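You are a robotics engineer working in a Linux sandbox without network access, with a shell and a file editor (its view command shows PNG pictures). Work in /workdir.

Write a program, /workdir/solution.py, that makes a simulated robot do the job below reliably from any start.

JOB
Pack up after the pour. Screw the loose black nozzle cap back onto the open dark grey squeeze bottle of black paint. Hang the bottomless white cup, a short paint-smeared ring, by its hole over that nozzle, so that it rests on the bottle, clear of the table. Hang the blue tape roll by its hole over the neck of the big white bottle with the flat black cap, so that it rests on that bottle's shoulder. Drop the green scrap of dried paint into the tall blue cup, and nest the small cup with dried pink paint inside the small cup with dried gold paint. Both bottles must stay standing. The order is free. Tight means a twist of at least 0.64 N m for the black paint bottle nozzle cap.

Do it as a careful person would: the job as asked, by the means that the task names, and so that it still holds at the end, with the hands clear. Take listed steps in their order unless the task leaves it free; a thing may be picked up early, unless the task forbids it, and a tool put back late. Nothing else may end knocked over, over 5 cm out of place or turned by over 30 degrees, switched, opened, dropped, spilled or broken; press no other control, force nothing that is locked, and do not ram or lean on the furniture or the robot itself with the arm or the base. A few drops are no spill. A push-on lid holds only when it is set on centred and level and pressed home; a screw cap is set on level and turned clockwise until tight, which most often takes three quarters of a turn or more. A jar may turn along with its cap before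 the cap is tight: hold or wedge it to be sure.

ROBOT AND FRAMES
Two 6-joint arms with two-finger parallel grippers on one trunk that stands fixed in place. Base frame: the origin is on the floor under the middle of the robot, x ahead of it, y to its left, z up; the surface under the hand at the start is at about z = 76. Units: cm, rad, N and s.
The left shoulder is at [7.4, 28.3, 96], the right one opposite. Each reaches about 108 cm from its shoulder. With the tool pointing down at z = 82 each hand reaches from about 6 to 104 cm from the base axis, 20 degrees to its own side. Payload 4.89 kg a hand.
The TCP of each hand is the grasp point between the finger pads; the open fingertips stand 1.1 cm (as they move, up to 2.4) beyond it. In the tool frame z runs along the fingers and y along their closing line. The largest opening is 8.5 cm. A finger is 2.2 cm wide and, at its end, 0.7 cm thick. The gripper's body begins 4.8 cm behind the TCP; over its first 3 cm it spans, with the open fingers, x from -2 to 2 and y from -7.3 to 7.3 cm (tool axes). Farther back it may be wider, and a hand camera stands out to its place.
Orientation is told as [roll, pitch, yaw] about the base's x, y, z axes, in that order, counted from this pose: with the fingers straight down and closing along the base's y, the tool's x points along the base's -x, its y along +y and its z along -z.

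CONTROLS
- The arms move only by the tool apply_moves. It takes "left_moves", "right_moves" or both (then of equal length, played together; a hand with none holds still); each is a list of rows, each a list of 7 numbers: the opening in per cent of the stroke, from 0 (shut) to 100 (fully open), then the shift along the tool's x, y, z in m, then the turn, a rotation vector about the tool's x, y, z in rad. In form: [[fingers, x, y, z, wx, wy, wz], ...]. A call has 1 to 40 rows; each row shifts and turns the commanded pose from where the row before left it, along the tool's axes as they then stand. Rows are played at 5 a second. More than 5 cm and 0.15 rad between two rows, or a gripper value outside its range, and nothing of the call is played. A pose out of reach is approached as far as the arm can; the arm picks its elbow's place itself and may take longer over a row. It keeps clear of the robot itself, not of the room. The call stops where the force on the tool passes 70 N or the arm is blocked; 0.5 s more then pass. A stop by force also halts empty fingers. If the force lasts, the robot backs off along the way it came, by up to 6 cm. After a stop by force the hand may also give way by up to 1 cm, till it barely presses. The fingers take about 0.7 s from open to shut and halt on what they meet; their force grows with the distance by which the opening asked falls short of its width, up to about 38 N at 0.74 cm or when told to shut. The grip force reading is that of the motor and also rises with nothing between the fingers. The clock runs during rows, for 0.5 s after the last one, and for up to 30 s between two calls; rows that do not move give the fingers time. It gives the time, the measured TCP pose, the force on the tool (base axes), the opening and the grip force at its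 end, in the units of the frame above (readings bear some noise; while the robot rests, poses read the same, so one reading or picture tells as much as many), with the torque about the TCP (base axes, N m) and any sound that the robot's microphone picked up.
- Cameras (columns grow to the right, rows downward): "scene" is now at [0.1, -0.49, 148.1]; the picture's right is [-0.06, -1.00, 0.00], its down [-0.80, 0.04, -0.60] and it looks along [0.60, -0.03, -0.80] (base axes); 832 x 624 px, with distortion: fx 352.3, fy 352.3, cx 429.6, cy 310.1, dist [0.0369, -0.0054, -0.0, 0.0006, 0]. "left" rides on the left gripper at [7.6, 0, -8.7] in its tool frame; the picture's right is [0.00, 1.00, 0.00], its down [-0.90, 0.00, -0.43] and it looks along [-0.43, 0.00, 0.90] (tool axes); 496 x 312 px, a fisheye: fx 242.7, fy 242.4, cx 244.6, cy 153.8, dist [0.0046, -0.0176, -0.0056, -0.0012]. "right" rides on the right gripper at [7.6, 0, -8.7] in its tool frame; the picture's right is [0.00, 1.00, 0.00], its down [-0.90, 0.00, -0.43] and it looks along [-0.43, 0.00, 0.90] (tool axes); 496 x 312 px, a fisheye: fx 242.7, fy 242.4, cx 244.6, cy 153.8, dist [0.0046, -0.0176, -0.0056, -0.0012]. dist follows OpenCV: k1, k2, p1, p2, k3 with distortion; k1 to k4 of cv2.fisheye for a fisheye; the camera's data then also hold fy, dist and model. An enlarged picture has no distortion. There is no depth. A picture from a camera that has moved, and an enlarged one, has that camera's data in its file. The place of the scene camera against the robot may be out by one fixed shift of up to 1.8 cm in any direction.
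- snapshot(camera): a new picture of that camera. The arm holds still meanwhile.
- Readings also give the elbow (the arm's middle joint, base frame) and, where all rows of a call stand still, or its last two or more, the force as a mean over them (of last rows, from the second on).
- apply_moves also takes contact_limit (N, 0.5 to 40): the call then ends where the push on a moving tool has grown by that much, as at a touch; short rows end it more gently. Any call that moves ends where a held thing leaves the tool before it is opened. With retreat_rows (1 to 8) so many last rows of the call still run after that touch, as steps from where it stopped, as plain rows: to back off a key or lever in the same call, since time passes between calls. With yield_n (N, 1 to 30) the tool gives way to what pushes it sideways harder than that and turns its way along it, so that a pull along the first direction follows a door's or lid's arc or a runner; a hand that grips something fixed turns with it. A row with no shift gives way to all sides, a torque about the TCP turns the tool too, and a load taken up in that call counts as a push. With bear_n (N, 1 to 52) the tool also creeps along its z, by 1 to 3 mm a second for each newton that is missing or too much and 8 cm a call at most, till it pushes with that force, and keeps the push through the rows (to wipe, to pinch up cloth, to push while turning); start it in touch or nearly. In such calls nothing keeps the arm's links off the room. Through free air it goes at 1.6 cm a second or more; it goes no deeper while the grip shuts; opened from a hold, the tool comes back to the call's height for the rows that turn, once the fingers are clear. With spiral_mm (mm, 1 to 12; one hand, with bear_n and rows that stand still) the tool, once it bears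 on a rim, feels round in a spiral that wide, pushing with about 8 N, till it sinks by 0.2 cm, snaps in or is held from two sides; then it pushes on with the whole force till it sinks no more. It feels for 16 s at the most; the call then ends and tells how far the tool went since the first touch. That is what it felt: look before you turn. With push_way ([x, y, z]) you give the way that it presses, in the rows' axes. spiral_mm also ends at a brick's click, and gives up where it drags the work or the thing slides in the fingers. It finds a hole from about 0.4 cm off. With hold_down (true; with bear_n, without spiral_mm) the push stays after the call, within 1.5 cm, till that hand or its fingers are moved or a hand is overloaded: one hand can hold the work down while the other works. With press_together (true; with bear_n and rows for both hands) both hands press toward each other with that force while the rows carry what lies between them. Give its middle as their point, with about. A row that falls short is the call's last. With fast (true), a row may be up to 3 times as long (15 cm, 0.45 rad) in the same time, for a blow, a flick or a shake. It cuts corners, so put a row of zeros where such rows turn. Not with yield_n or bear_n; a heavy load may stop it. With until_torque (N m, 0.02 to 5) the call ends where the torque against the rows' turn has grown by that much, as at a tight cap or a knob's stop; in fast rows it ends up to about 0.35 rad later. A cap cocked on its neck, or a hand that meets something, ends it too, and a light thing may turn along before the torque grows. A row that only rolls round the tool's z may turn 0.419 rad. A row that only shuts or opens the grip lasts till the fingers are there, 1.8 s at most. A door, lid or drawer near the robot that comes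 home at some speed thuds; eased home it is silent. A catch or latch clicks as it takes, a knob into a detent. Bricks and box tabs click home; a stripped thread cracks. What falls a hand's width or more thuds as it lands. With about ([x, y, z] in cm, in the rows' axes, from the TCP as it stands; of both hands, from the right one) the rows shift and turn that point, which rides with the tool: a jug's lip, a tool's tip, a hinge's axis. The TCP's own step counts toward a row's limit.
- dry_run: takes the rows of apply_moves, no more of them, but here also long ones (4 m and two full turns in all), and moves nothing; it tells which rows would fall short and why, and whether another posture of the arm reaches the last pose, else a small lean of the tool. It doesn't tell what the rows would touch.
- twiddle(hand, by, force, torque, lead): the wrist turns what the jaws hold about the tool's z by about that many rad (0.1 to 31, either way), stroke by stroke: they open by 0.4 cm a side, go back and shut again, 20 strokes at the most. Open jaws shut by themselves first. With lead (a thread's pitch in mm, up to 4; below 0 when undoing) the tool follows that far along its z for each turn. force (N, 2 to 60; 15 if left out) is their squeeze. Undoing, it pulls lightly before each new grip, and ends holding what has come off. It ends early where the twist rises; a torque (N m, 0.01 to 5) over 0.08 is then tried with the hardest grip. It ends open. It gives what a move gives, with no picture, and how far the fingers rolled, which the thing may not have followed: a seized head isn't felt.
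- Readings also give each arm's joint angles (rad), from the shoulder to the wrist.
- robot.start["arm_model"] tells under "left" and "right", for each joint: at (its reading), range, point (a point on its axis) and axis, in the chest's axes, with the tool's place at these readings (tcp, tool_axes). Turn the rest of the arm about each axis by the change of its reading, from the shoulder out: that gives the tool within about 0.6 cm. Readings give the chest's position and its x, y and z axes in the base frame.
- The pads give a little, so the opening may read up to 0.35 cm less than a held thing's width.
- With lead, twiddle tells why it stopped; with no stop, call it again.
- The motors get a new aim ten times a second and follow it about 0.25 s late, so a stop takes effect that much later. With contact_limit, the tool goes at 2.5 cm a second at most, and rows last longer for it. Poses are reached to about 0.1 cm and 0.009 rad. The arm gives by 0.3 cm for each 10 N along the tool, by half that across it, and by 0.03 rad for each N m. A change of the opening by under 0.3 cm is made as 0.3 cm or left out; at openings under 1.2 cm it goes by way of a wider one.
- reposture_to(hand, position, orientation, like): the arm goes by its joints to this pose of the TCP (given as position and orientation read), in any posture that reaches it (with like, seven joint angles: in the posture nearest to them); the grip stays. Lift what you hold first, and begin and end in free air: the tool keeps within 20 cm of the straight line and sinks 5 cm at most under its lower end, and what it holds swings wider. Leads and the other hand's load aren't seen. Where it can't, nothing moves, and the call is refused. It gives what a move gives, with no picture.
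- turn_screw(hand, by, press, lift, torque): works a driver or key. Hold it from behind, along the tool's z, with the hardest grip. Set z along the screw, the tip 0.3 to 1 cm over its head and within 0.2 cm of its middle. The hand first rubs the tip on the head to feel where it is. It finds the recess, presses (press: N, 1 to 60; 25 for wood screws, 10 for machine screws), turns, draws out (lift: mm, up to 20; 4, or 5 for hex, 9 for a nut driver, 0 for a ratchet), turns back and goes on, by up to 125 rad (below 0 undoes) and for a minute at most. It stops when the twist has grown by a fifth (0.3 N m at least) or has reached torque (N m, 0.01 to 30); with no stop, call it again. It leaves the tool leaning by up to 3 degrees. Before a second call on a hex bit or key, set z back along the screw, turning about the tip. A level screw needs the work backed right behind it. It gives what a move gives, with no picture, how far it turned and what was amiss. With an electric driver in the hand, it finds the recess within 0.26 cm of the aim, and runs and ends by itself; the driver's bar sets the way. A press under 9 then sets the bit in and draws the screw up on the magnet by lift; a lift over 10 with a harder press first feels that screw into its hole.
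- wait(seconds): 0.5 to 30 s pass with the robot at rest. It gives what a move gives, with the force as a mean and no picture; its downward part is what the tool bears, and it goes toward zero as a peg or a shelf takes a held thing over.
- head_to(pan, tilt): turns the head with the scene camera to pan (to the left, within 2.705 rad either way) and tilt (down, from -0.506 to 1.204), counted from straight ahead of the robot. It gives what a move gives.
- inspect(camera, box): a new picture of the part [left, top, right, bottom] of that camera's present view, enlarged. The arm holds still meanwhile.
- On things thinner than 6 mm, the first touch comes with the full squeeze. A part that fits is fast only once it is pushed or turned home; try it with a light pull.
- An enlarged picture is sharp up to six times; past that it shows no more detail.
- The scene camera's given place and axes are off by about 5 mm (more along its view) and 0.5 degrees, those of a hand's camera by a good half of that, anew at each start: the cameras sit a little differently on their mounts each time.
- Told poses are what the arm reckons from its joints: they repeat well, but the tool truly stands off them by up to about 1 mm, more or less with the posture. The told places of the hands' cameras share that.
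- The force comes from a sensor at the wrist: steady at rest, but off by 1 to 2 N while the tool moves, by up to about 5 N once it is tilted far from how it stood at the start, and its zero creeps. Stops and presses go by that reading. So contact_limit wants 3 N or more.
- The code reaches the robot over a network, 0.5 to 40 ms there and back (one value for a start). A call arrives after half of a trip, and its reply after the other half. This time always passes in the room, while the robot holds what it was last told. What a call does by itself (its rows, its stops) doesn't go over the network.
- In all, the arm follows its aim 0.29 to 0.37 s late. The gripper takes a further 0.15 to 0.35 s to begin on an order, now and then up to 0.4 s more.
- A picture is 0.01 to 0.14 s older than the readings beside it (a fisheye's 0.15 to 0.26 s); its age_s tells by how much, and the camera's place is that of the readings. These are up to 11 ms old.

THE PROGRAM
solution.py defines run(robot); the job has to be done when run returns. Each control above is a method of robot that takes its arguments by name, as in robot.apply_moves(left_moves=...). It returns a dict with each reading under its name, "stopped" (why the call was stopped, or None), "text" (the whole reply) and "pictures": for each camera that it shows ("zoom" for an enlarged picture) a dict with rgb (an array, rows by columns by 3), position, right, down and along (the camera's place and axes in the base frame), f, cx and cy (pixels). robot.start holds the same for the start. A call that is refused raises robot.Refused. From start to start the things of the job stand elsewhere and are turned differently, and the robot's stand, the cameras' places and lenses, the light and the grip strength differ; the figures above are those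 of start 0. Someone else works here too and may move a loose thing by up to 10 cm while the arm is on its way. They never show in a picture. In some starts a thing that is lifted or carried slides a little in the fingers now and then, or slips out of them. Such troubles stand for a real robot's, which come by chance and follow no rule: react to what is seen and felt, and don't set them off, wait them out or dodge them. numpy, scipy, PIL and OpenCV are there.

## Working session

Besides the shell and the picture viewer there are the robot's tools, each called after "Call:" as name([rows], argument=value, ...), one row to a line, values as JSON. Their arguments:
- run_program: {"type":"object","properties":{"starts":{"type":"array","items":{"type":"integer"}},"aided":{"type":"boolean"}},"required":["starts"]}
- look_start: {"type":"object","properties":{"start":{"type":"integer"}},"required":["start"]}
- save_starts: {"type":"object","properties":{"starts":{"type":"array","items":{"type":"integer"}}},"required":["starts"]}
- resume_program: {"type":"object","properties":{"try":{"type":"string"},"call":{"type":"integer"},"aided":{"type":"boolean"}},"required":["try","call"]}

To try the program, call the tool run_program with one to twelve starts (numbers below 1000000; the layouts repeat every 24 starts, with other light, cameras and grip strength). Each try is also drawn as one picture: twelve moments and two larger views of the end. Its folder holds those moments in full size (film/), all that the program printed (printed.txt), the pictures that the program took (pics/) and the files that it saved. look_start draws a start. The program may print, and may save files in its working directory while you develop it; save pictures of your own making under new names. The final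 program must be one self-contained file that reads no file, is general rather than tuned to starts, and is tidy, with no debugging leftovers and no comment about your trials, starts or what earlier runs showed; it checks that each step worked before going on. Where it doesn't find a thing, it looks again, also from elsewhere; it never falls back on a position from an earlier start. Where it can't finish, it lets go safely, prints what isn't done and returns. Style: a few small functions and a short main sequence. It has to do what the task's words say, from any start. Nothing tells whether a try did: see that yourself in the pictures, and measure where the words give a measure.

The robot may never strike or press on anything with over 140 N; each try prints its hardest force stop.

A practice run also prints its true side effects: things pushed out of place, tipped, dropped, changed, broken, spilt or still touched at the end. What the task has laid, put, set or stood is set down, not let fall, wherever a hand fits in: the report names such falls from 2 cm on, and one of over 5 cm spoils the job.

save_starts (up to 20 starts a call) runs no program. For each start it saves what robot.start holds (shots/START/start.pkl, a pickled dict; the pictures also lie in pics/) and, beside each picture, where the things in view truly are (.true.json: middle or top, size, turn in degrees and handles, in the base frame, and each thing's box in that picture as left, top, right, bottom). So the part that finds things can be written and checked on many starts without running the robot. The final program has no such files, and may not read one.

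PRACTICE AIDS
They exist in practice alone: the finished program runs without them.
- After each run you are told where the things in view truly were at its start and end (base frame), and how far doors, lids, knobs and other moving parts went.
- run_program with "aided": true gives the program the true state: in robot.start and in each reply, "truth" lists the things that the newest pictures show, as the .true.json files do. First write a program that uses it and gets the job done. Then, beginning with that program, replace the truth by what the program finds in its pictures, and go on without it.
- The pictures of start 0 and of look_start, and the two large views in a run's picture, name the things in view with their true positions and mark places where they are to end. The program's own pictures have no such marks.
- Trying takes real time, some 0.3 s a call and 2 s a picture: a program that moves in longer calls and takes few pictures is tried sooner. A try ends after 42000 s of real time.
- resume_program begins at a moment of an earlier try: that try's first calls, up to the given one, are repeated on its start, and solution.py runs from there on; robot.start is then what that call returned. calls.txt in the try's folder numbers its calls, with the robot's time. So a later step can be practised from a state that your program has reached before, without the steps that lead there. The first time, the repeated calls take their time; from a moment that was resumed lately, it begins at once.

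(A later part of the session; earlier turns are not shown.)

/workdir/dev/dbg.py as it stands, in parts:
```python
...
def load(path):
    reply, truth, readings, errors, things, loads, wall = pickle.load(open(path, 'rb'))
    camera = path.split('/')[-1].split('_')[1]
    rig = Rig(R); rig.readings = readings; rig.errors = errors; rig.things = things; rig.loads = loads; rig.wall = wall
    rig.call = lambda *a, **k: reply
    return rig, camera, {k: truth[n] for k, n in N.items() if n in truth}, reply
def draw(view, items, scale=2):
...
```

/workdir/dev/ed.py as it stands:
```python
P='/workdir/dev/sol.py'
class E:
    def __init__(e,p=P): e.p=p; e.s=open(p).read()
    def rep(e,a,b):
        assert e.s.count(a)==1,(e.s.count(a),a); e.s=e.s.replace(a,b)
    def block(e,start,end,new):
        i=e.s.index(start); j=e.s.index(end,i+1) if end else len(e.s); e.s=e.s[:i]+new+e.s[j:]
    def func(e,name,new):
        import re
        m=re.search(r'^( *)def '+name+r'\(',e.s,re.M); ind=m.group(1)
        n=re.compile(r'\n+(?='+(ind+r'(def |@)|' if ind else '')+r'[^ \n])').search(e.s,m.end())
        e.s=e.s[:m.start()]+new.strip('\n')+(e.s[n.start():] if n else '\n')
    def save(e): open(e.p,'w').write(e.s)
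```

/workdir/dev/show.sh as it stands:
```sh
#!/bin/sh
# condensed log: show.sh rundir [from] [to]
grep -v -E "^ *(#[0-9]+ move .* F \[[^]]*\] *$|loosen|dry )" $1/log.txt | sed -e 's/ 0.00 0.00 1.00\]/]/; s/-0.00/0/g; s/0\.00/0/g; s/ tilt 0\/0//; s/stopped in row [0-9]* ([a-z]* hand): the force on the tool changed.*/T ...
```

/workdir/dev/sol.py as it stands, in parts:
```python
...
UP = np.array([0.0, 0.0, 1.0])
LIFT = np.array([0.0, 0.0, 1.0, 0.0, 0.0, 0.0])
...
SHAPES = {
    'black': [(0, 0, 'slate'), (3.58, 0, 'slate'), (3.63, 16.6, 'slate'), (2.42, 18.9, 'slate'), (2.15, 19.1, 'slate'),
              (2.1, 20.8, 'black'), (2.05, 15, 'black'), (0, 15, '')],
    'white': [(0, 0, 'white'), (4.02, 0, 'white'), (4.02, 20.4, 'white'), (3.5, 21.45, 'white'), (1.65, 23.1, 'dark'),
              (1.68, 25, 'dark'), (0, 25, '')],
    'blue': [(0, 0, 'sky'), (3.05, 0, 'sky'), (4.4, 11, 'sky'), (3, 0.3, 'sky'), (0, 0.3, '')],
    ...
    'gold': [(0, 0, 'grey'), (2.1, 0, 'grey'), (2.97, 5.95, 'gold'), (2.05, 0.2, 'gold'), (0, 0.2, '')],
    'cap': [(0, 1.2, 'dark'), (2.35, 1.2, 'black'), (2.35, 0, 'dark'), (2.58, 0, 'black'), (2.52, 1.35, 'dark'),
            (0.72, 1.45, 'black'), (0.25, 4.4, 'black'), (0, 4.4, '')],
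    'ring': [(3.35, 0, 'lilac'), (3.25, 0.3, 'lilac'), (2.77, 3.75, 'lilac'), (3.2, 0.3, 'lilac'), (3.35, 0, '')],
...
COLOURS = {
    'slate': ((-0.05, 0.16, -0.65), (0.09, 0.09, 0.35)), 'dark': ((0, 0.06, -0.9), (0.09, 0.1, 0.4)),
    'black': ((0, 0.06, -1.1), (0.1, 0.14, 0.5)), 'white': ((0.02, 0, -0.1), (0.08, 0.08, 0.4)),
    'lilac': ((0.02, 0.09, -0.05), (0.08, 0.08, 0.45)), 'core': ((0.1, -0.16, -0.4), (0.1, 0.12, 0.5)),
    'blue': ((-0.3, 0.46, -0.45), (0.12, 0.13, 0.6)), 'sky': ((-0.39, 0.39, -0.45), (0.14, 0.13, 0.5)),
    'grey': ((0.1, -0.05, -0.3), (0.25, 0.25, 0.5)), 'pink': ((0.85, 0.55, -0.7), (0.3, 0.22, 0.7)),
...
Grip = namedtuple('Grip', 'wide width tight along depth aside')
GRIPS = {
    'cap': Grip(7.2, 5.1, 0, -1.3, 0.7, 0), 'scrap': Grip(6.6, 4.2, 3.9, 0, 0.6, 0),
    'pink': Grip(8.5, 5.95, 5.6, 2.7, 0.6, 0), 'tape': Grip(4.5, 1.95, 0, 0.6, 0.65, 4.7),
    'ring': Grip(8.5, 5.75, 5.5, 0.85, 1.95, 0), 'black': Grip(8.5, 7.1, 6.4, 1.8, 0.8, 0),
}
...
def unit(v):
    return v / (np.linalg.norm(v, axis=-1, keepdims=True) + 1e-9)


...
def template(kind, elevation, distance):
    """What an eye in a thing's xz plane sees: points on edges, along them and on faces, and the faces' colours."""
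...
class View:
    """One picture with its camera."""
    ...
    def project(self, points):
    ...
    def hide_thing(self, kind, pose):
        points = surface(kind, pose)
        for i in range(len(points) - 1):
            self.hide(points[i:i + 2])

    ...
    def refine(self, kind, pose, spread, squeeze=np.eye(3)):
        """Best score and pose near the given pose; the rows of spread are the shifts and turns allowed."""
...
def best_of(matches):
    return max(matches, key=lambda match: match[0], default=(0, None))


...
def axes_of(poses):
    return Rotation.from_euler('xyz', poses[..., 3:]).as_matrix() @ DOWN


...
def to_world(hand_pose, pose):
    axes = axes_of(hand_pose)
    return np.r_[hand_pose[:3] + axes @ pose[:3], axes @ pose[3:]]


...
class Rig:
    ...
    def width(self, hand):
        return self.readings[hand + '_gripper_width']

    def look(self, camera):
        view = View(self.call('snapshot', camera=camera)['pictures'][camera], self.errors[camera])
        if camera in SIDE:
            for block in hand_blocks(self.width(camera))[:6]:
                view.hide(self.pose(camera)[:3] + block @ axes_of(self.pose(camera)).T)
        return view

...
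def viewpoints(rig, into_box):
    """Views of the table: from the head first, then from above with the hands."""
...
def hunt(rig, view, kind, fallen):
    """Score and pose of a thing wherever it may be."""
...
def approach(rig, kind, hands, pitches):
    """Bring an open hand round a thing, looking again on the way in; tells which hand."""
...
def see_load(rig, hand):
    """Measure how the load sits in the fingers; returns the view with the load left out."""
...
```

```bash
cd /workdir && cat > /tmp/edit.py <<'EOF'
import sys; sys.path.insert(0,'/workdir/dev')
from ed import E
e=E()
e.rep("'pink': [(0, 0, 'grey'), (2.15, 0, 'grey'), (3.08, 5.9, 'pink'), (2.1, 0.2, 'pink'), (0, 0.2, '')],","'pink': [(0, 0, 'grey'), (2.2, 0, 'grey'), (3, 5.8, 'grey'), (3.08, 5.95, 'pink'), (2.05, 0.2, 'pink'), (0, 0.2, '')],")
e.rep("'ring': [(3.35, 0, 'lilac'), (3.25, 0.3, 'lilac'), (2.77, 3.75, 'lilac'), (3.2, 0.3, 'lilac'), (3.35, 0, '')],","'ring': [(3.35, 0, 'lilac'), (3.25, 0.1, 'lilac'), (2.72, 3.75, 'lilac'), (3.2, 0.1, 'lilac'), (3.35, 0, '')],")
e.rep("'pink': Grip(8.5, 5.95, 5.6, 2.7, 0.6, 0)","'pink': Grip(8.5, 6.1, 5.6, 2.7, 0.6, 0)")
e.rep("'ring': Grip(8.5, 5.75, 5.5, 0.85, 1.95, 0)","'ring': Grip(8.5, 6.35, 5.5, 0.85, 1.8, 0)")
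e.rep("""        score, pose = best_of(view.refine(kind, pose, size * spread) for size in (0.3, 1, 1.5))
""","""        squeeze = np.eye(3) - max(1 - rig.width(hand) / GRIPS[kind].width, 0) * np.outer(axes[1], axes[1])
        fits = [view.refine(kind, pose, size * spread, squeeze) for size in (0.2, 0.5, 1, 1, 1.5, 2)]
        score, pose = max(fits, key=lambda fit: fit[0] - 0.04 * np.linalg.norm(fit[1][:3] - pose[:3]))
""")
e.save()
EOF
python /tmp/edit.py; cat > dev/t_load.py <<'EOF'
import sys; sys.path.insert(0,'/workdir/dev')
from dbg import *
import time
for f in sorted(sum([glob.glob(a+'/c*see_load.pkl') for a in sys.argv[1:]],[])):
    rig,cam,T,_=load(f); kind,held=rig.loads[cam]
    if kind=='scrap' or kind not in T: continue
    nominal={'pink':[0,0,4.1,0,0,-1],'ring':[0,0,.86,0,0,-1]}.get(kind)
    if nominal and abs(held[3])<.3 and abs(held[2]-nominal[2])>.9: rig.loads[cam]=kind,np.array(nominal,float)
    t0=time.time(); sc=[]
    r0=View.refine
    def r(*a): x=r0(*a); sc.append(round(float(x[0]),2)); return x
    View.refine=r
    try: see_load(rig,cam); msg=''
    except Trouble as e: msg='TROUBLE'
    View.refine=r0
    p=to_world(rig.pose(cam),rig.loads[cam][1]); err=p[:3]-T[kind]['centre']; tilt=np.degrees(np.arccos(min(p[5],1)))
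    if msg or np.linalg.norm(err)>.4 or abs(tilt-T[kind]['tilt'])>3 or max(sc)<.42 or T[kind]['tilt']>3: print(f[5:-13],kind,err.round(2),round(tilt),T[kind]['tilt'],sc,msg,round(time.time()-t0,1))
EOF
python dev/t_load.py runs/015_* runs/016_*
```

```text
015_start0/c094_left pink [ 0.03 -0.29 -0.3 ] 1 0 [0.57, 0.57, 0.58, 0.57, 0.5, 0.54]  0.2
016_start1/c042_left cap [ 0.37 -0.2  -0.64] 4 1 [0.25, 0.34, 0.34, 0.3, 0.34, 0.33]  0.3
016_start1/c048_left cap [-0.72 -0.31 -0.31] 4 21 [0.29, 0.29, 0.29, 0.31, 0.24, 0.3]  0.2
016_start1/c054_left cap [ 0.17  0.02 -0.3 ] 26 28 [0.24, 0.26, 0.31, 0.26, 0.27, 0.21]  0.2
016_start1/c134_right pink [ 0.01  0.13 -0.21] 19 19 [0.65, 0.67, 0.67, 0.67, 0.67, 0.51]  0.1
016_start1/c210_left ring [ 0.03 -0.1  -0.06] 4 5 [0.31, 0.42, 0.46, 0.45, 0.46, 0.46]  0.1
016_start1/c216_left ring [-0.02 -0.07 -0.01] 17 19 [0.4, 0.47, 0.48, 0.48, 0.47, 0.47]  0.1
016_start2/c172_right tape [-0.29  0.04  0.16] 9 0 [0.2, 0.31, 0.33, 0.33, 0.25, 0.32]  0.2
016_start2/c198_left ring [ 0.03 -0.06 -0.28] 0 0 [0.39, 0.38, 0.39, 0.38, 0.37, 0.37]  0.1
016_start2/c204_left ring [ 0.13 -0.08 -0.25] 8 9 [0.28, 0.38, 0.43, 0.45, 0.32, 0.4]  0.2
016_start2/c210_left ring [ 0.08  0.05 -0.01] 25 24 [0.06, 0.3, 0.44, 0.41, 0.51, 0.43]  0.2
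016_start3/c102_left pink [ 0.04  0.   -0.08] 16 15 [0.58, 0.61, 0.61, 0.61, 0.62, 0.5]  0.1
016_start3/c128_left pink [ 0.08 -0.28 -0.18] 6 0 [0.59, 0.59, 0.57, 0.53, 0.45, 0.43]  0.2
016_start3/c178_left ring [-0.11  0.16  0.29] 23 21 [0.33, 0.38, 0.42, 0.44, 0.48, 0.42]  0.2
016_start4/c132_right pink [ 0.28 -0.04 -0.54] 2 2 [0.57, 0.57, 0.57, 0.58, 0.49, 0.49]  0.1
016_start4/c154_right tape [ 0.04  0.58 -0.31] 7 0 [0.29, 0.32, 0.29, 0.33, 0.32, 0.34]  0.2
016_start4/c183_right ring [ 0.25  0.23 -0.21] 1 0 [0.45, 0.45, 0.45, 0.45, 0.45, 0.45]  0.1
016_start4/c189_right ring [ 0.15 -0.04  0.05] 3 3 [0.32, 0.32, 0.33, 0.39, 0.38, 0.33]  0.2
016_start4/c195_right ring [ 0.27  0.33 -0.21] 6 6 [0.27, 0.31, 0.41, 0.32, 0.46, 0.35]  0.1
016_start4/c201_right ring [ 0.15  0.29 -0.21] 5 4 [0.4, 0.41, 0.45, 0.32, 0.46, 0.45]  0.1
016_start4/c207_right ring [ 0.26  0.31 -0.29] 5 3 [0.31, 0.36, 0.41, 0.39, 0.44, 0.34]  0.2
016_start4/c248_right ring [ 0.25  0.07 -0.33] 1 1 [0.48, 0.51, 0.51, 0.51, 0.51, 0.5]  0.1
016_start5/c117_left pink [ 0.08 -0.08 -0.23] 16 16 [0.59, 0.58, 0.59, 0.59, 0.52, 0.6]  0.1
016_start5/c143_left pink [ 0.04 -0.17 -0.14] 5 0 [0.57, 0.58, 0.5, 0.57, 0.51, 0.55]  0.1
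016_start5/c193_left ring [-0.08  0.21  0.28] 13 13 [0.4, 0.49, 0.46, 0.46, 0.46, 0.44]  0.2
016_start5/c200_left ring [ 0.15  0.11 -0.04] 23 23 [0.21, 0.18, 0.46, 0.47, 0.38, 0.48]  0.2
```

```bash
cd /workdir && for s in 1 4; do echo "== $s"; dev/show.sh runs/016_start$s 1 1000 | sed -n '/^bring (ring/,/^Trace/p' | grep -v "approach\|survey\|-> \|pick (" | cut -c1-130; done
```

```text
== 1
bring (ring) #190 t=338
    hunt ring (0.54,[95.68 15.09 86.78]) ERR [0.68 0.09 -0.02]
      choose (left,[95.68 15.09 87.62 0 -0.26 -0.52]) room [7.34] wall 62.80
      track ring 1 (0.50,[95.34 14.57 86.78]) ERR [0.34 -0.43 -0.02]
      track ring 1 (0.47,[95.21 14.80 86.78]) ERR [0.21 -0.20 -0.02]
      track ring 1 (0.47,[94.80 14.95 87.13 0 0.01 1.00]) ERR [-0.20 -0.05 0.33]
    #200 fingers left [94.82 14.92 88.03 -0.01 -0.26 -0.52] w 5.68 5.0 F [0.0, 0.2, 2.2] 
  deliver (left) #201 t=356
    choose (left,[49.89 14.76 96.90 0 -0.26 -0.52]) room [7.65] wall 62.80
    see_load (left) #203 t=360
      held [-0.30 0.12 1.50 -0.25 0.02 -0.97] ERR [0.44 -0.16 -0.10] tilt 1/0
    track cap 1 (0.46,[49.90 14.99 98.00]) ERR [-0.10 -0.01 0.10]
    #206 move left [49.34 15.26 100.25 0 -0.25 -0.53] w 5.64 5.0 F [0.4, 0.6, 0.1] TOUCH
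    choose (left,[49.27 15.22 97.38 0 -0.25 -0.52]) room [7.48] wall 62.80
    see_load (left) #209 t=367
      held [-0.43 0 1.96 -0.19 0 -0.98] ERR [0.68 -0.45 -0.64] tilt 3/5
    track cap 1 (0.46,[49.95 14.93 98.00]) ERR [-0.05 -0.07 0.10]
    #212 move left [49.25 15.29 100.13 0 -0.20 -0.53] w 5.68 5.3 F [-0.1, 0.2, -0.2] TOUCH
    choose (left,[49.26 15.33 97.84 0 -0.19 -0.52]) room [7.50] wall 62.80
    see_load (left) #215 t=375
      held [-0.42 -0.11 2.29 0.15 -0.03 -0.99] ERR [0.86 -0.59 -1.00] tilt 20/19
    track cap 1 (0.45,[49.97 14.91 98.00]) ERR [-0.03 -0.09 0.10]
    #218 move left [49.98 15.00 100.19 0 0.15 -0.53] w 5.68 4.7 F [-0.2, 0.4, -0.3] TOUCH
    choose (left,[49.90 15.03 98.33 0 0.15 0]) room [7.06] wall 62.80
    see_load (left) #221 t=383
      held [-0.31 -0.07 2.03 0.21 0.01 -0.98] ERR [0.60 -0.12 -1.03] tilt 4/2
    track cap 1 (0.16,[48.96 15.13 98.00]) ERR [-1.04 0.13 0.10]
    track cap 11 (0.16,[49.01 15.18 98.00]) ERR [-0.99 0.18 0.10]
    !! deliver Trouble('lost sight of the cap')
  free_hands () #222 t=383
    put_down (left) #224 t=387
      choose (left,[36.88 36.13 79.94 0 0.22 0.52]) room [4.05] wall 62.80
      let_go (left,8.50) #227 t=394
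        #228 fingers left [36.86 36.14 79.95 -0.01 0.21 0.52] w 8.52 0.1 F [0.0, 0.8, -0.2] 
    #230 fingers left [36.84 36.12 87.89 -0.01 0.21 0.52] w 8.52 0.1 F [-0.3, 1.0, -0.7] 
  arrived (ring) #232 t=405
    track ring 1.2 (0.09,[48.77 14.70 96.00]) ERR [12.47 -21.20 18.10]
    track ring 2 (0.18,[48.11 14.27 96.70 -0.34 0.02 0.94]) ERR [11.81 -21.63 18.80] tilt 20/0
    hunt ring (0.45,[36.35 36.18 77.88]) ERR [0.05 0.28 -0.03]
      choose (left,[36.35 36.18 78.72 0 0 0.26]) room [6.60] wall 62.80
      track ring 1 (0.47,[36.25 35.86 77.88]) ERR [-0.05 -0.04 -0.03]
      !! loosen error("OpenCV(4.12.0) /io/opencv/modules/imgproc/src/imgwarp.cpp:1703: error: (-215:Assertion failed) !_map1.empty
    !! pick error("OpenCV(4.12.0) /io/opencv/modules/imgproc/src/imgwarp.cpp:1703: error: (-215:Assertion failed) !_map1.empty() i
  !! bring error("OpenCV(4.12.0) /io/opencv/modules/imgproc/src/imgwarp.cpp:1703: error: (-215:Assertion failed) !_map1.empty() in
Traceback (most recent call last):
== 4
bring (ring) #162 t=299
    hunt ring (0.55,[95.04 0.19 86.78]) ERR [0.04 0.19 -0.02]
      choose (left,[95.04 0.19 87.62 0 -0.38 -0.79]) room [4.91] wall 62.42
      track ring 1 (0.48,[95.34 -0.51 86.78]) ERR [0.34 -0.51 -0.02]
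      track ring 1 (0.04,[95.38 -2.32 86.78]) ERR [0.08 4.58 -0.02]
      track ring 11 (0.43,[95.36 -7.06 86.78]) ERR [0.06 -0.16 -0.02]
      choose (right,[95.36 -7.06 87.62 0 -0.26 0.52]) room [4.49] wall 62.42
      track ring 1 (0.63,[95.55 -6.69 86.78]) ERR [0.25 0.21 -0.02]
      track ring 1 (0.57,[95.52 -6.86 86.78]) ERR [0.22 0.04 -0.02]
      track ring 1 (0.49,[95.45 -6.90 86.78]) ERR [0.15 0 -0.02]
    #179 fingers right [95.43 -6.88 87.71 0 -0.26 0.53] w 5.71 5.0 F [0.5, 0.1, 3.6] 
  deliver (right) #180 t=330
    choose (right,[49.73 -0.04 96.94 0 -0.26 0.79]) room [6.34] wall 62.42
    see_load (right) #182 t=334
      held [0.03 -0.27 1.14 -0.28 0.04 -0.96] ERR [0.44 0.04 -0.27] tilt 2/0
    track cap 1 (0.45,[49.87 -0.13 98.00]) ERR [-0.13 -0.13 0.10]
    #185 move right [49.47 -0.10 99.89 0 -0.28 0.78] w 5.71 8.4 F [0.6, -0.3, 0.9] stopped in row 11 (right hand): the force on th
    choose (right,[49.48 -0.14 97.11 0 -0.28 0.79]) room [6.15] wall 62.42
    see_load (right) #188 t=342
      held [0.06 -0.22 0.94 -0.27 0.10 -0.96] ERR [0.44 -0.01 -0.12] tilt 6/3
    track cap 1 (0.44,[49.92 -0.09 98.00]) ERR [-0.08 -0.09 0.10]
    #191 move right [49.65 -0.12 99.65 0 -0.27 0.78] w 5.68 6.9 F [0.5, -0.2, 1.1] stopped in row 11 (right hand): the force on th
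    choose (right,[49.63 -0.07 96.93 0 -0.27 0.79]) room [6.26] wall 62.42
    see_load (right) #194 t=349
      held [-0.12 0.09 1.24 -0.25 0.09 -0.97] ERR [0.40 0.44 -0.49] tilt 5/6
    track cap 1 (0.44,[49.87 -0.09 98.00]) ERR [-0.13 -0.09 0.10]
    #197 move right [49.61 -0.42 99.85 0 -0.25 0.78] w 5.68 6.7 F [0.8, -0.1, 0.8] stopped in row 11 (right hand): the force on th
    choose (right,[49.64 -0.45 97.17 0 -0.25 0.79]) room [5.98] wall 62.42
    see_load (right) #200 t=356
      held [-0.18 0.12 1.06 -0.15 0.07 -0.99] ERR [0.35 0.51 -0.46] tilt 7/4
    track cap 1 (0.51,[49.88 -0.10 98.00]) ERR [-0.12 -0.10 0.10]
    #203 move right [49.78 -0.40 99.59 0 -0.15 0.78] w 5.68 8.1 F [0.5, -0.1, 0.9] stopped in row 11 (right hand): the force on th
    choose (right,[49.72 -0.42 97.02 0 -0.15 0.79]) room [6.53] wall 62.42
    see_load (right) #206 t=364
      !! see_load Trouble('the ring is not seen in the fingers')
    !! deliver Trouble('the ring is not seen in the fingers')
  free_hands () #207 t=364
    put_down (right) #209 t=367
      choose (right,[36.19 -8.27 79.11 0 -0.15 0.52]) room [3.04] wall 62.42
      let_go (right,8.50) #212 t=374
        #213 fingers right [36.16 -8.25 79.10 0 -0.16 0.52] w 8.51 0.1 F [0.7, -0.2, 1.0] 
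    #215 fingers right [36.19 -8.27 87.14 0 -0.16 0.52] w 8.51 0.1 F [0.6, -0.3, 0.1] 
  arrived (ring) #217 t=386
    track ring 1.2 (0.14,[48.58 0.09 96.00]) ERR [12.58 8.29 18.10]
    track ring 2 (0.22,[48.01 -0.01 96.70 -0.33 0.09 0.94]) ERR [12.01 8.19 18.80] tilt 20/0
    hunt ring (0.40,[36.16 -8.07 77.88]) ERR [0.16 0.13 -0.03]
    hunt ring (0.40,[90.07 -12.27 79.49 -0.78 -0.61 -0.16]) ERR [54.07 -4.07 1.59] tilt 99/0
    hunt ring (0.36,[93.45 15.70 79.50 0.60 -0.79 -0.16]) ERR [57.45 23.90 1.60] tilt 99/0
    hunt ring (0.40,[47.59 -8.42 79.03 0.96 -0.22 -0.16]) ERR [11.59 -0.22 1.13] tilt 99/0
    hunt ring (0.34,[48.39 -11.59 79.01 0.72 -0.68 -0.16]) ERR [12.39 -3.39 1.11] tilt 99/0
    hunt ring (0.39,[35.92 -8.66 77.88]) ERR [-0.08 -0.46 -0.03]
      choose (right,[36.16 -8.07 78.72 0 0 0.52]) room [3.64] wall 62.42
      track ring 1 (0.48,[36.12 -8.06 77.88]) ERR [0.12 0.14 -0.03]
      track ring 1 (0.47,[36.46 -8.05 77.05 -0.03 -0.01 1.00]) ERR [0.46 0.15 -0.85] tilt 2/0
      track ring 1 (0.54,[36.26 -8.05 77.55 -0.01 0 1.00]) ERR [0.26 0.15 -0.35] tilt 1/0
    #244 fingers right [36.21 -8.02 78.50 0 0 0.52] w 5.68 6.5 F [0.0, 0.3, 3.4] 
  deliver (right) #245 t=460
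    choose (right,[49.84 -0.06 96.95 0 0.01 0.52]) room [6.68] wall 62.42
    see_load (right) #247 t=464
      !! see_load error("OpenCV(4.12.0) /io/opencv/modules/imgproc/src/imgwarp.cpp:1703: error: (-215:Assertion failed) !_map1.emp
    !! deliver error("OpenCV(4.12.0) /io/opencv/modules/imgproc/src/imgwarp.cpp:1703: error: (-215:Assertion failed) !_map1.empty(
  !! bring error("OpenCV(4.12.0) /io/opencv/modules/imgproc/src/imgwarp.cpp:1703: error: (-215:Assertion failed) !_map1.empty() in
Traceback (most recent call last):
```

```bash
cd /workdir && dev/show.sh runs/016_start1 1 1000 | sed -n '/^bring (cap/,/^bring (scrap/p' | grep -v "approach\|survey\|-> \|pick (" | cut -c1-130; ls runs/016_start4 | grep viewpoints | tail -6; cat > /tmp/a.py <<'EOF'
import sys; sys.path.insert(0,'/workdir/dev')
from dbg import *
ims=[]
fs=['runs/016_start1/c042_left_see_load.pkl','runs/016_start1/c054_left_see_load.pkl','runs/016_start2/c172_right_see_load.pkl','runs/016_start4/c154_right_see_load.pkl']
for f in fs:
    rig,cam,T,_=load(f); v=rig.look(cam); kind,held=rig.loads[cam]
    p=to_world(rig.pose(cam),held)
    it=[(kind,np.r_[T[kind]['centre'],UP],(0,255,0))] if T[kind]['tilt']<5 else []
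    ims.append(draw(v,it,1.5))
save('/tmp/o.png',ims,2)
EOF
python /tmp/a.py
```

```text
bring (cap) #19 t=40
    hunt cap (0.64,[49.16 43.13 78.20]) ERR [0.16 0.13 -0.10]
  screw_on () #20 t=40
      choose (right,[49.57 14.43 88.54 0 -1.13 0.79]) room [1.23] wall 62.80
      track black 1 (0.46,[50.13 15.09 86.40]) ERR [0.13 0.09 0]
      track black 1 (0.40,[50.17 15.09 86.40]) ERR [0.17 0.09 0]
      track black 11 (0.41,[49.81 14.85 86.40]) ERR [-0.19 -0.15 0]
      track black 1 (0.34,[49.98 14.91 86.40]) ERR [-0.02 -0.09 0]
      track black 11 (0.30,[50.03 14.90 86.40]) ERR [0.03 -0.10 0]
    #29 fingers right [49.46 14.44 88.55 0.01 -1.13 0.78] w 7.2 39.5 F [1.1, 4.5, 0.4] 
        choose (left,[49.16 43.13 78.28 0 0 0.26]) room [2.17] wall 62.80
        track cap 1 (0.69,[48.93 43.03 78.20]) ERR [-0.07 0.03 -0.10]
        track cap 1 (0.60,[49.06 42.91 78.20]) ERR [0.06 -0.09 -0.10]
        track cap 1 (0.50,[49.09 42.94 78.20]) ERR [0.09 -0.06 -0.10]
      #38 fingers left [49.14 42.91 78.34 -0.01 0 0.27] w 5.04 39.8 F [0.2, 1.1, 0.5] 
    deliver (left) #39 t=78
      choose (left,[50.01 14.86 98.14 0 0 -0.26]) room [7.93] wall 62.80
      see_load (left) #41 t=82
        held [0.65 -0.04 -0.65 0.35 0.02 -0.93] ERR [-0.58 0.09 -0.21] tilt 21/1
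      track black 1 (0.50,[50.04 14.93 86.40]) ERR [0.04 -0.07 0]
      #44 move left [50.42 14.93 99.03 0 0.36 -0.26] w 5.0 37.3 F [-0.2, 1.1, 0.6] TOUCH
      choose (left,[50.40 15.07 97.16 0 0.36 0.26]) room [4.49] wall 62.80
      see_load (left) #47 t=90
        held [0.62 -0.10 -0.50 0.46 0 -0.89] ERR [-0.76 -0.30 -0.43] tilt 7/21
      track black 1 (0.48,[50.01 14.89 86.40]) ERR [0.01 -0.11 0]
      #50 move left [50.26 15.12 98.91 0 0.48 0.26] w 4.96 37.8 F [-0.6, 1.2, 0.5] TOUCH
      choose (left,[50.25 15.14 97.27 0 0.48 0.52]) room [3.88] wall 62.80
      see_load (left) #53 t=98
        held [-0.04 -0.08 -1.28 -0.04 0.01 -1.00] ERR [0.14 -0.01 0.05] tilt 30/28
      track black 1 (0.38,[50.01 14.84 86.40]) ERR [0.01 -0.16 0]
      track black 11 (0.38,[50.01 14.84 86.40]) ERR [0.01 -0.16 0]
      #57 move left [50.05 14.92 96.93 0 -0.04 0.53] w 4.96 37.5 F [-0.8, 0.7, 0.8] TOUCH
      let_go (left,6.50) #57 t=105
        #58 fingers left [50.06 14.93 96.93 0 -0.04 0.53] w 6.56 0.1 F [0.0, 1.0, 0.6] 
    #62 screw_on left [50.04 14.93 97.98 0 0 -0.55] w 7.48 0.0 F [0.3, 0.5, 0.4] the twist at the wrist rose to the torque asked f
    #63 fingers left [50.04 14.94 97.98 0 0 -0.55] w 8.48 0.0 F [0.1, 0.5, 0.5] 
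    #66 fingers right [49.46 14.43 88.56 0.01 -1.13 0.78] w 8.52 0.0 F [1.7, 3.8, 0.4] 
  arrived (cap) #68 t=160
    track cap 0.45 (0.53,[49.87 14.79 98.00]) ERR [-0.13 -0.21 0.10]
bring (scrap) #70 t=160
c220_scene_viewpoints.pkl
c222_left_viewpoints.pkl
c225_right_viewpoints.pkl
c228_left_viewpoints.pkl
c231_right_viewpoints.pkl
c234_left_viewpoints.pkl
```

View /tmp/o.png

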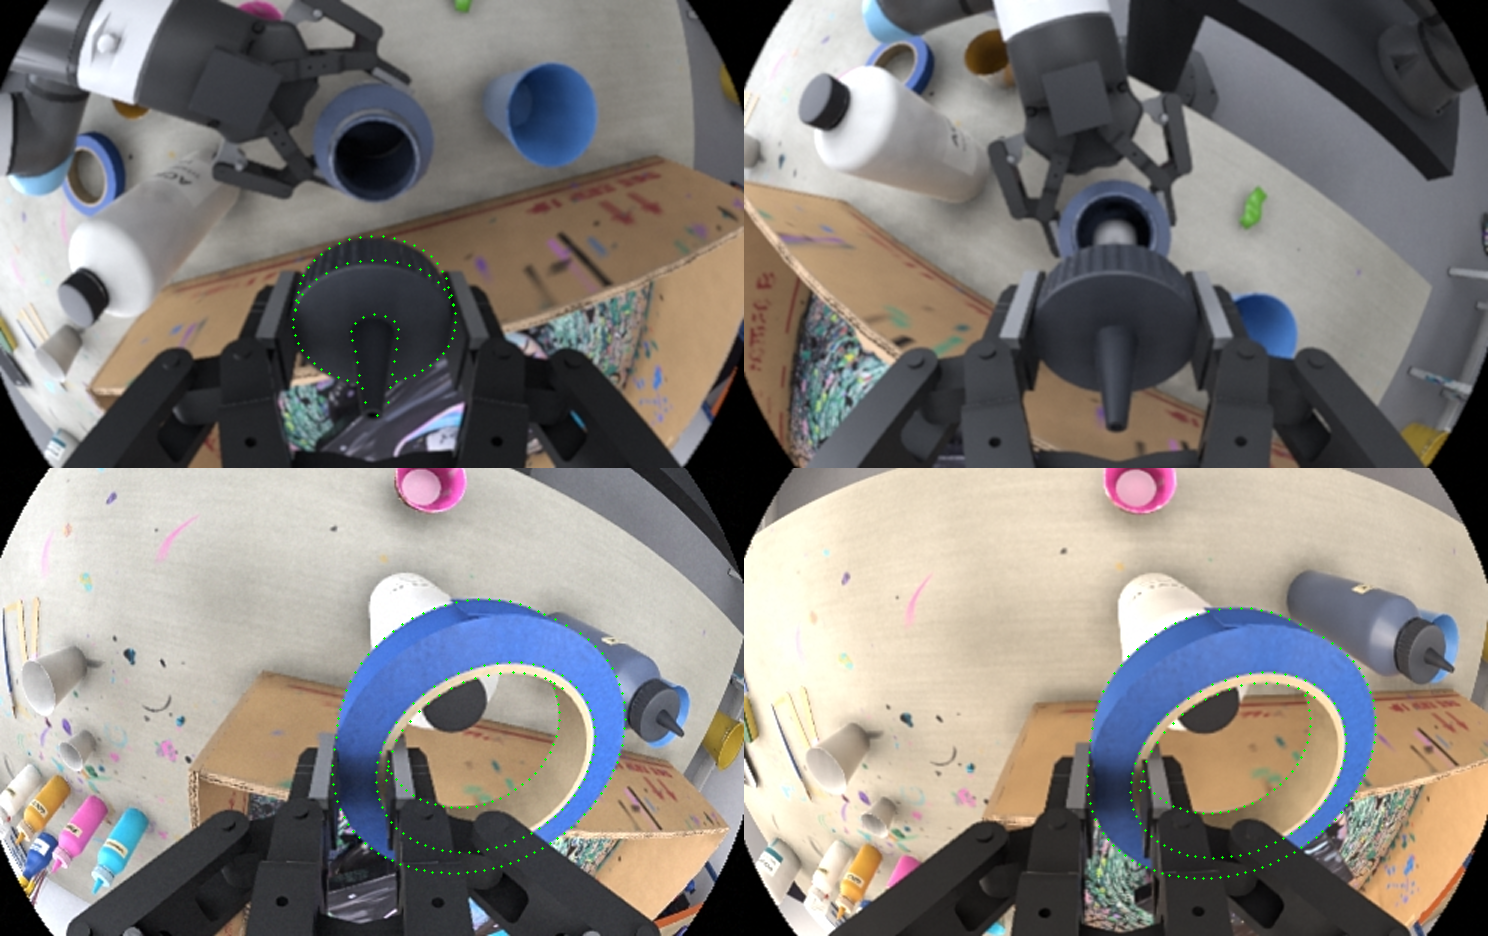

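```bash
cd /workdir && cat > /tmp/a.py <<'EOF'
import sys; sys.path.insert(0,'/workdir/dev')
from dbg import *
kind='cap'
V=[]
for f in sorted(glob.glob('runs/01[456]_*/c*see_load.pkl')+glob.glob('runs/016_*/c*approach.pkl')):
    rig,cam,T,_=load(f)
    if kind not in T or T[kind]['tilt']>1: continue
    t=np.r_[T[kind]['centre'],UP]; t[2]-=.1
    if np.linalg.norm(t[:3]-rig.pose(cam)[:3])>6: continue
    if 'see_load' in f and rig.loads[cam][0]!=kind: continue
    if '014' in f and int(f.split('/c')[1][:3])>80: continue
    V.append((f,rig.look(cam),t,rig.width(cam) if 'see_load' in f else 99,axes_of(rig.pose(cam))[:,1]))
print(len(V),sum(v[3]<9 for v in V))
prof=lambda p:[(0,1.2,'dark'),(2.35,1.2,'black'),(2.35,0,'dark'),(p[0],0,'black'),(p[1],p[2],'dark'),(p[3],p[4],'black'),(p[5],p[6],'black'),(0,p[6],'')]
p=np.array([2.58,2.52,1.35,.72,1.45,.25,4.4])
g=np.stack(np.meshgrid(*[np.arange(-.2,.21,.1)]*3),-1).reshape(-1,3)
def ev(p,show=False):
    sol.SHAPES[kind]=prof(p); template.cache_clear(); out=[]
    for f,v,t,w,y in V:
        t=t+LIFT*(p[6]-4.4)/2
        P=t+np.c_[g,0*g]; s=v.score(kind,P,0.03); 
        P=P[s.argmax()]+np.c_[g,0*g]/4; s=v.score(kind,P,0.03); out.append(s.max())
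        if show and w<9: print(f[-36:],w,round(s.max(),2),(P[s.argmax()]-t)[:3].round(2))
    out=np.array(out); h=np.array([v[3]<9 for v in V])
    if show: print(out[h].mean(),out[~h].mean())
    return out[h].mean()+out[~h].mean()
b=ev(p); print(b)
for st in (.1,.05,.025):
    for rep in range(2):
        for i in range(len(p)):
            for d in (st,-st):
                while True:
                    q=p.copy(); q[i]+=d
                    s=ev(q)
                    if s>b+2e-3: p,b=q,s
                    else: break
    print(p.round(2),b)
ev(p,True)
EOF
cat > dev/t_col.py <<'EOF'
import sys; sys.path.insert(0,'/workdir/dev')
from dbg import *
from collections import defaultdict
S=defaultdict(list)
for f in sorted(sum([glob.glob(a+'/c*.pkl') for a in sys.argv[1:]],[])):
    rig,cam,T,reply=load(f)
    if 'zoom' in reply['pictures']: v=View(reply['pictures']['zoom'],rig.errors['scene'])
    else: v=rig.look(cam)
    if not rig.errors['left'].any(): continue
    for kind,t in T.items():
        if kind=='scrap' or t['tilt']>2: continue
        pose=np.r_[t['centre'],UP]
        if cam!='scene' and np.linalg.norm(pose[:3]-rig.pose(cam)[:3])>13: continue
        if cam=='scene' and not 'viewpoints' in f: continue
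        if (kind=='gold' and abs(T['pink']['centre'][2]-81)<1) or (kind=='cap' and T.get('ring',{'centre':[0,0,0]})['centre'][2]>94): continue
        if any(k!=kind for k,_ in rig.loads.values()): continue
        way=unit(v.place-pose[:3]); d=np.linalg.norm(v.place-pose[:3]); side=unit(np.cross(UP,way+1e-6)); fr=np.stack([np.cross(side,UP),side,UP])
        pts,n,col=template(kind,round(float(np.arcsin(way[2])),1),round(float(d)))
        if len(col)==0: continue
        u,w=v.project((pose[:3]+pts[2*n:]@fr)[None]); c=cv2.remap(v.colour,u,w,cv2.INTER_NEAREST)[0]; fr_=cv2.remap(v.free,u,w,cv2.INTER_NEAREST)[0]>0
        for name,(m,sd) in COLOURS.items():
            k=fr_&(np.abs(col[:,0]-m).sum(1)<1e-5)
            if k.sum()>5: S[kind,name,cam=='scene'].append(np.median(c[k],0))
for k,v in sorted(S.items()):
    v=np.array(v); m,sd=np.array(COLOURS[k[1]]); z=(((v-m)/sd)**2).sum(1)
    print(k,len(v),'p3',np.percentile(v,3,0).round(2),'med',np.median(v,0).round(2),'p97',np.percentile(v,97,0).round(2),'z',np.percentile(z,[50,90,100]).round(1))
EOF
python /tmp/a.py > /tmp/p.txt & python dev/t_col.py runs/015_* runs/016_* > /tmp/r.txt; wait; cat /tmp/p.txt /tmp/r.txt
```

```text
24 12
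1.1166025449832282
[2.58 2.52 1.35 0.72 1.45 0.25 4.4 ] 1.1166025449832282
[2.58 2.52 1.4  0.67 1.4  0.25 4.4 ] 1.1411091461777687
[2.58 2.52 1.4  0.64 1.4  0.22 4.4 ] 1.1489047134915986
ns/014_start0/c033_left_see_load.pkl 5.04 0.57 [ 0.15 -0.17 -0.15]
ns/014_start0/c040_left_see_load.pkl 5.04 0.58 [ 0.18 -0.2  -0.1 ]
ns/014_start0/c047_left_see_load.pkl 5.04 0.57 [ 0.15 -0.1  -0.05]
ns/014_start0/c071_left_see_load.pkl 5.0 0.59 [ 0.1  -0.2  -0.07]
ns/014_start0/c078_left_see_load.pkl 5.0 0.58 [ 0.1  -0.22 -0.17]
ns/015_start0/c042_left_see_load.pkl 5.04 0.59 [ 0.1  -0.12 -0.12]
ns/016_start1/c042_left_see_load.pkl 5.0 0.45 [ 0.12 -0.15 -0.05]
ns/016_start2/c042_left_see_load.pkl 5.08 0.58 [ 0.12  0.02 -0.15]
ns/016_start3/c042_left_see_load.pkl 5.05 0.54 [ 0.05 -0.03  0.15]
ns/016_start4/c042_left_see_load.pkl 5.08 0.58 [ 0.12 -0.02 -0.1 ]
ns/016_start5/c042_left_see_load.pkl 5.03 0.57 [ 0.08 -0.03  0.1 ]
ns/016_start6/c042_left_see_load.pkl 5.05 0.59 [ 0.1  -0.07  0.03]
0.5651542618870735 0.5837504516045252
('black', 'black', True) 42 p3 [-0.12  0.03 -1.54] med [-0.02  0.09 -0.86] p97 [ 0.03  0.22 -0.78] z [0.5 2.2 3.6]
('black', 'slate', False) 23 p3 [-0.1   0.09 -0.83] med [-0.05  0.14 -0.7 ] p97 [-0.01  0.2  -0.64] z [0.4 0.7 0.7]
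('black', 'slate', True) 42 p3 [-0.11  0.09 -0.72] med [-0.04  0.14 -0.69] p97 [ 0.01  0.17 -0.62] z [0.2 0.7 1.1]
('blue', 'sky', True) 42 p3 [-0.36  0.28 -0.65] med [-0.32  0.31 -0.56] p97 [-0.24  0.37 -0.49] z [0.7 1.7 1.9]
('cap', 'black', False) 29 p3 [-0.04 -0.01 -1.2 ] med [ 0.    0.05 -1.03] p97 [ 0.02  0.1  -0.89] z [0.1 0.3 0.4]
('cap', 'black', True) 42 p3 [-0.07  0.   -1.37] med [ 0.    0.08 -1.11] p97 [ 0.05  0.12 -1.02] z [0.2 0.7 1.6]
('cap', 'dark', False) 28 p3 [-0.05  0.02 -1.02] med [ 0.    0.06 -0.85] p97 [ 0.04  0.1  -0.66] z [0.2 0.4 0.5]
('cap', 'dark', True) 42 p3 [-0.08  0.02 -1.  ] med [-0.01  0.08 -0.84] p97 [ 0.03  0.11 -0.74] z [0.2 0.8 0.9]
('gold', 'gold', False) 2 p3 [ 0.36 -0.92 -0.76] med [ 0.37 -0.92 -0.7 ] p97 [ 0.37 -0.92 -0.65] z [0.1 0.1 0.1]
('gold', 'gold', True) 24 p3 [ 0.27 -1.06 -0.93] med [ 0.36 -0.95 -0.88] p97 [ 0.39 -0.8  -0.8 ] z [0.2 0.5 0.5]
('gold', 'grey', False) 2 p3 [ 0.24 -0.04 -0.46] med [ 0.38  0.12 -0.4 ] p97 [ 0.52  0.27 -0.34] z [2.6 4.4 4.9]
('gold', 'grey', True) 24 p3 [ 0.03 -0.17 -0.45] med [ 0.08 -0.11 -0.38] p97 [ 0.13 -0.07 -0.35] z [0.1 0.3 0.3]
('pink', 'grey', False) 40 p3 [ 0.03 -0.15 -0.61] med [ 0.25 -0.01 -0.12] p97 [0.39 0.19 0.07] z [0.5 1.7 3.9]
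('pink', 'grey', True) 42 p3 [ 0.13 -0.09 -0.55] med [ 0.22 -0.03 -0.39] p97 [ 0.29  0.14 -0.3 ] z [0.5 0.9 1. ]
('pink', 'pink', False) 55 p3 [ 0.84  0.55 -0.9 ] med [ 0.91  0.61 -0.69] p97 [ 0.97  0.65 -0.22] z [0.2 0.4 0.7]
('pink', 'pink', True) 42 p3 [ 0.81  0.56 -0.64] med [ 0.91  0.6  -0.54] p97 [ 0.96  0.65 -0.45] z [0.2 0.2 0.3]
('ring', 'lilac', False) 43 p3 [-0.01  0.01 -0.31] med [ 0.03  0.1  -0.03] p97 [0.06 0.13 0.17] z [0.3 1.3 1.6]
('ring', 'lilac', True) 42 p3 [-0.04  0.03 -0.18] med [ 0.04  0.09 -0.09] p97 [ 0.07  0.11 -0.  ] z [0.2 0.9 1.4]
('tape', 'blue', False) 22 p3 [-0.36  0.41 -0.48] med [-0.32  0.48 -0.43] p97 [-0.26  0.52 -0.36] z [0.1 0.3 0.5]
('tape', 'blue', True) 42 p3 [-0.37  0.4  -0.53] med [-0.29  0.46 -0.44] p97 [-0.24  0.53 -0.34] z [0.2 0.5 0.8]
('tape', 'core', False) 22 p3 [ 0.06 -0.25 -0.6 ] med [ 0.11 -0.19 -0.32] p97 [ 0.16 -0.14 -0.17] z [0.3 0.6 1. ]
('tape', 'core', True) 42 p3 [ 0.03 -0.21 -0.86] med [ 0.11 -0.14 -0.62] p97 [ 0.15  0.02 -0.41] z [0.5 1.5 4.1]
('white', 'dark', True) 23 p3 [-0.02 -0.03 -1.01] med [ 0.02  0.03 -0.95] p97 [ 0.08  0.07 -0.87] z [0.2 1.5 1.7]
('white', 'white', False) 8 p3 [ 0.02 -0.07 -0.61] med [ 0.05 -0.05 -0.17] p97 [ 0.09 -0.02  0.04] z [0.9 1.7 3.3]
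('white', 'white', True) 42 p3 [-0.05 -0.07 -0.28] med [ 0.03 -0.01 -0.04] p97 [ 0.07  0.02 -0.  ] z [0.3 1.  1.1]
```

```bash
cd /workdir && sed -i "s/(2.58, 0, 'black'), (2.52, 1.35, 'dark'),/(2.58, 0, 'black'), (2.52, 1.4, 'dark'),/; s/(0.72, 1.45, 'black'), (0.25, 4.4, 'black'), (0, 4.4, '')\],/(0.65, 1.42, 'black'), (0.23, 4.4, 'black'), (0, 4.4, '')],/" dev/sol.py && cat > /tmp/a.py <<'EOF'
import sys; sys.path.insert(0,'/workdir/dev')
from dbg import *
kind='tape'
V=[]
for f in sorted(glob.glob('runs/01[56]_*/c*see_load.pkl')+glob.glob('runs/016_*/c*approach.pkl')):
    rig,cam,T,_=load(f)
    if kind not in T or T[kind]['tilt']>1: continue
    t=np.r_[T[kind]['centre'],UP]
    if np.linalg.norm(t[:3]-rig.pose(cam)[:3])>9: continue
    if 'see_load' in f and rig.loads[cam][0]!=kind: continue
    V.append((f,rig.look(cam),t,rig.width(cam) if 'see_load' in f else 99,axes_of(rig.pose(cam))[:,1]))
print(len(V),sum(v[3]<9 for v in V))
prof=lambda p:[(p[0],0,'core'),(p[1],0,'blue'),(p[2],0,'blue'),(p[2],p[3],'blue'),(p[1],p[3],'core'),(p[0],p[3],'core'),(p[0],0,'')]
p=np.array([3.78,4.12,5.57,2.45])
g=np.stack(np.meshgrid(*[np.arange(-.3,.31,.1)]*3),-1).reshape(-1,3)
def ev(p,show=False):
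    sol.SHAPES[kind]=prof(p); template.cache_clear(); out=[]
    for f,v,t,w,y in V:
        P=t+np.c_[g,0*g]; s=v.score(kind,P,0.03); 
        P=P[s.argmax()]+np.c_[g,0*g]/4; s=v.score(kind,P,0.03); out.append(s.max())
        if show and w<9: print(f[-36:],w,round(s.max(),2),(P[s.argmax()]-t)[:3].round(2),[v.score(kind,P[s.argmax()][None],sl).round(2) for sl in (.3,.6)])
    out=np.array(out); h=np.array([v[3]<9 for v in V])
    if show: print(out[h].mean(),out[~h].mean())
    return out[h].mean()+out[~h].mean()
b=ev(p,True); print(b)
for st in (.05,.025):
    for rep in range(2):
        for i in range(len(p)):
            for d in (st,-st):
                while True:
                    q=p.copy(); q[i]+=d
                    s=ev(q)
                    if s>b+2e-3: p,b=q,s
                    else: break
    print(p.round(2),b)
ev(p,True)
EOF
python /tmp/a.py
```

```text
19 7
s/015_start0/c213_right_see_load.pkl 1.95 0.57 [ 0.12  0.   -0.15] [array([0.58]), array([0.5])]
s/016_start1/c182_right_see_load.pkl 1.96 0.56 [0.   0.03 0.02] [array([0.56]), array([0.48])]
s/016_start2/c172_right_see_load.pkl 1.64 0.55 [ 0.05  0.03 -0.08] [array([0.55]), array([0.48])]
s/016_start3/c150_right_see_load.pkl 1.97 0.57 [-0.1  -0.1   0.15] [array([0.58]), array([0.53])]
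s/016_start4/c154_right_see_load.pkl 1.65 0.58 [ 0.02  0.02 -0.08] [array([0.58]), array([0.53])]
s/016_start5/c165_right_see_load.pkl 1.96 0.57 [ 0.02 -0.07  0.02] [array([0.58]), array([0.5])]
s/016_start6/c153_right_see_load.pkl 1.97 0.57 [-0.02  0.03  0.03] [array([0.56]), array([0.49])]
0.5674390111650739 0.6620565056800842
1.2294955168451582
[3.78 4.12 5.57 2.45] 1.2294955168451582
[3.78 4.12 5.57 2.45] 1.2294955168451582
s/015_start0/c213_right_see_load.pkl 1.95 0.57 [ 0.12  0.   -0.15] [array([0.58]), array([0.5])]
s/016_start1/c182_right_see_load.pkl 1.96 0.56 [0.   0.03 0.02] [array([0.56]), array([0.48])]
s/016_start2/c172_right_see_load.pkl 1.64 0.55 [ 0.05  0.03 -0.08] [array([0.55]), array([0.48])]
s/016_start3/c150_right_see_load.pkl 1.97 0.57 [-0.1  -0.1   0.15] [array([0.58]), array([0.53])]
s/016_start4/c154_right_see_load.pkl 1.65 0.58 [ 0.02  0.02 -0.08] [array([0.58]), array([0.53])]
s/016_start5/c165_right_see_load.pkl 1.96 0.57 [ 0.02 -0.07  0.02] [array([0.58]), array([0.5])]
s/016_start6/c153_right_see_load.pkl 1.97 0.57 [-0.02  0.03  0.03] [array([0.56]), array([0.49])]
0.5674390111650739 0.6620565056800842
```

```bash
cd /workdir && cat > /tmp/edit.py <<'EOF'
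import sys; sys.path.insert(0,'/workdir/dev')
from ed import E
e=E()
e.rep("""        squeeze = np.eye(3) - max(1 - rig.width(hand) / GRIPS[kind].width, 0) * np.outer(axes[1], axes[1])
""","""        give = 1 - rig.width(hand) / GRIPS[kind].width if GRIPS[kind].tight else 0
        squeeze = np.eye(3) - give * np.outer(axes[1], axes[1])
""")
e.save()
EOF
python /tmp/edit.py; python dev/t_load.py runs/015_* runs/016_* | grep -v "pink\|ring"; cat > /tmp/a.py <<'EOF'
import sys; sys.path.insert(0,'/workdir/dev')
from dbg import *
ims=[]
for f in sorted(glob.glob('runs/016_start4/c2[23]*viewpoints.pkl')):
    rig,cam,T,_=load(f); v=rig.look(cam)
    for k,p in rig.things.items():
        if k!='ring': v.hide_thing(k,p)
    s,p=hunt(rig,v,'ring',True); print(f,s,p.round(1))
    im=draw(v,[('ring',p,(0,255,0))],1 if cam!='scene' else 1.3)
    ims.append(im[300:612,300:796] if cam=='scene' else im)
save('/tmp/o.png',ims,3)
EOF
python /tmp/a.py
```

```text
016_start1/c048_left cap [-0.73 -0.3  -0.43] 6 21 [0.3, 0.33, 0.33, 0.32, 0.29, 0.3]  0.2
016_start1/c054_left cap [-0.67 -0.49 -0.34] 0 28 [0.26, 0.26, 0.24, 0.27, 0.25, 0.25] TROUBLE 0.2
runs/016_start4/c220_scene_viewpoints.pkl 0.3990817666053772 [36.1 -8.2 77.9  0.   0.   1. ]
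runs/016_start4/c222_left_viewpoints.pkl 0.39844533801078796 [ 90.1 -12.2  79.5  -0.8  -0.6  -0.2]
runs/016_start4/c225_right_viewpoints.pkl 0.3683410882949829 [93.5 15.7 79.5  0.6 -0.8 -0.2]
runs/016_start4/c228_left_viewpoints.pkl 0.3220965564250946 [ 48.  -10.4  79.   -0.3  -1.   -0.2]
runs/016_start4/c231_right_viewpoints.pkl 0.3554569184780121 [ 47.9 -23.1  79.    0.8   0.6  -0.2]
runs/016_start4/c234_left_viewpoints.pkl 0.40664541721343994 [35.9 -8.6 77.9  0.   0.   1. ]
```

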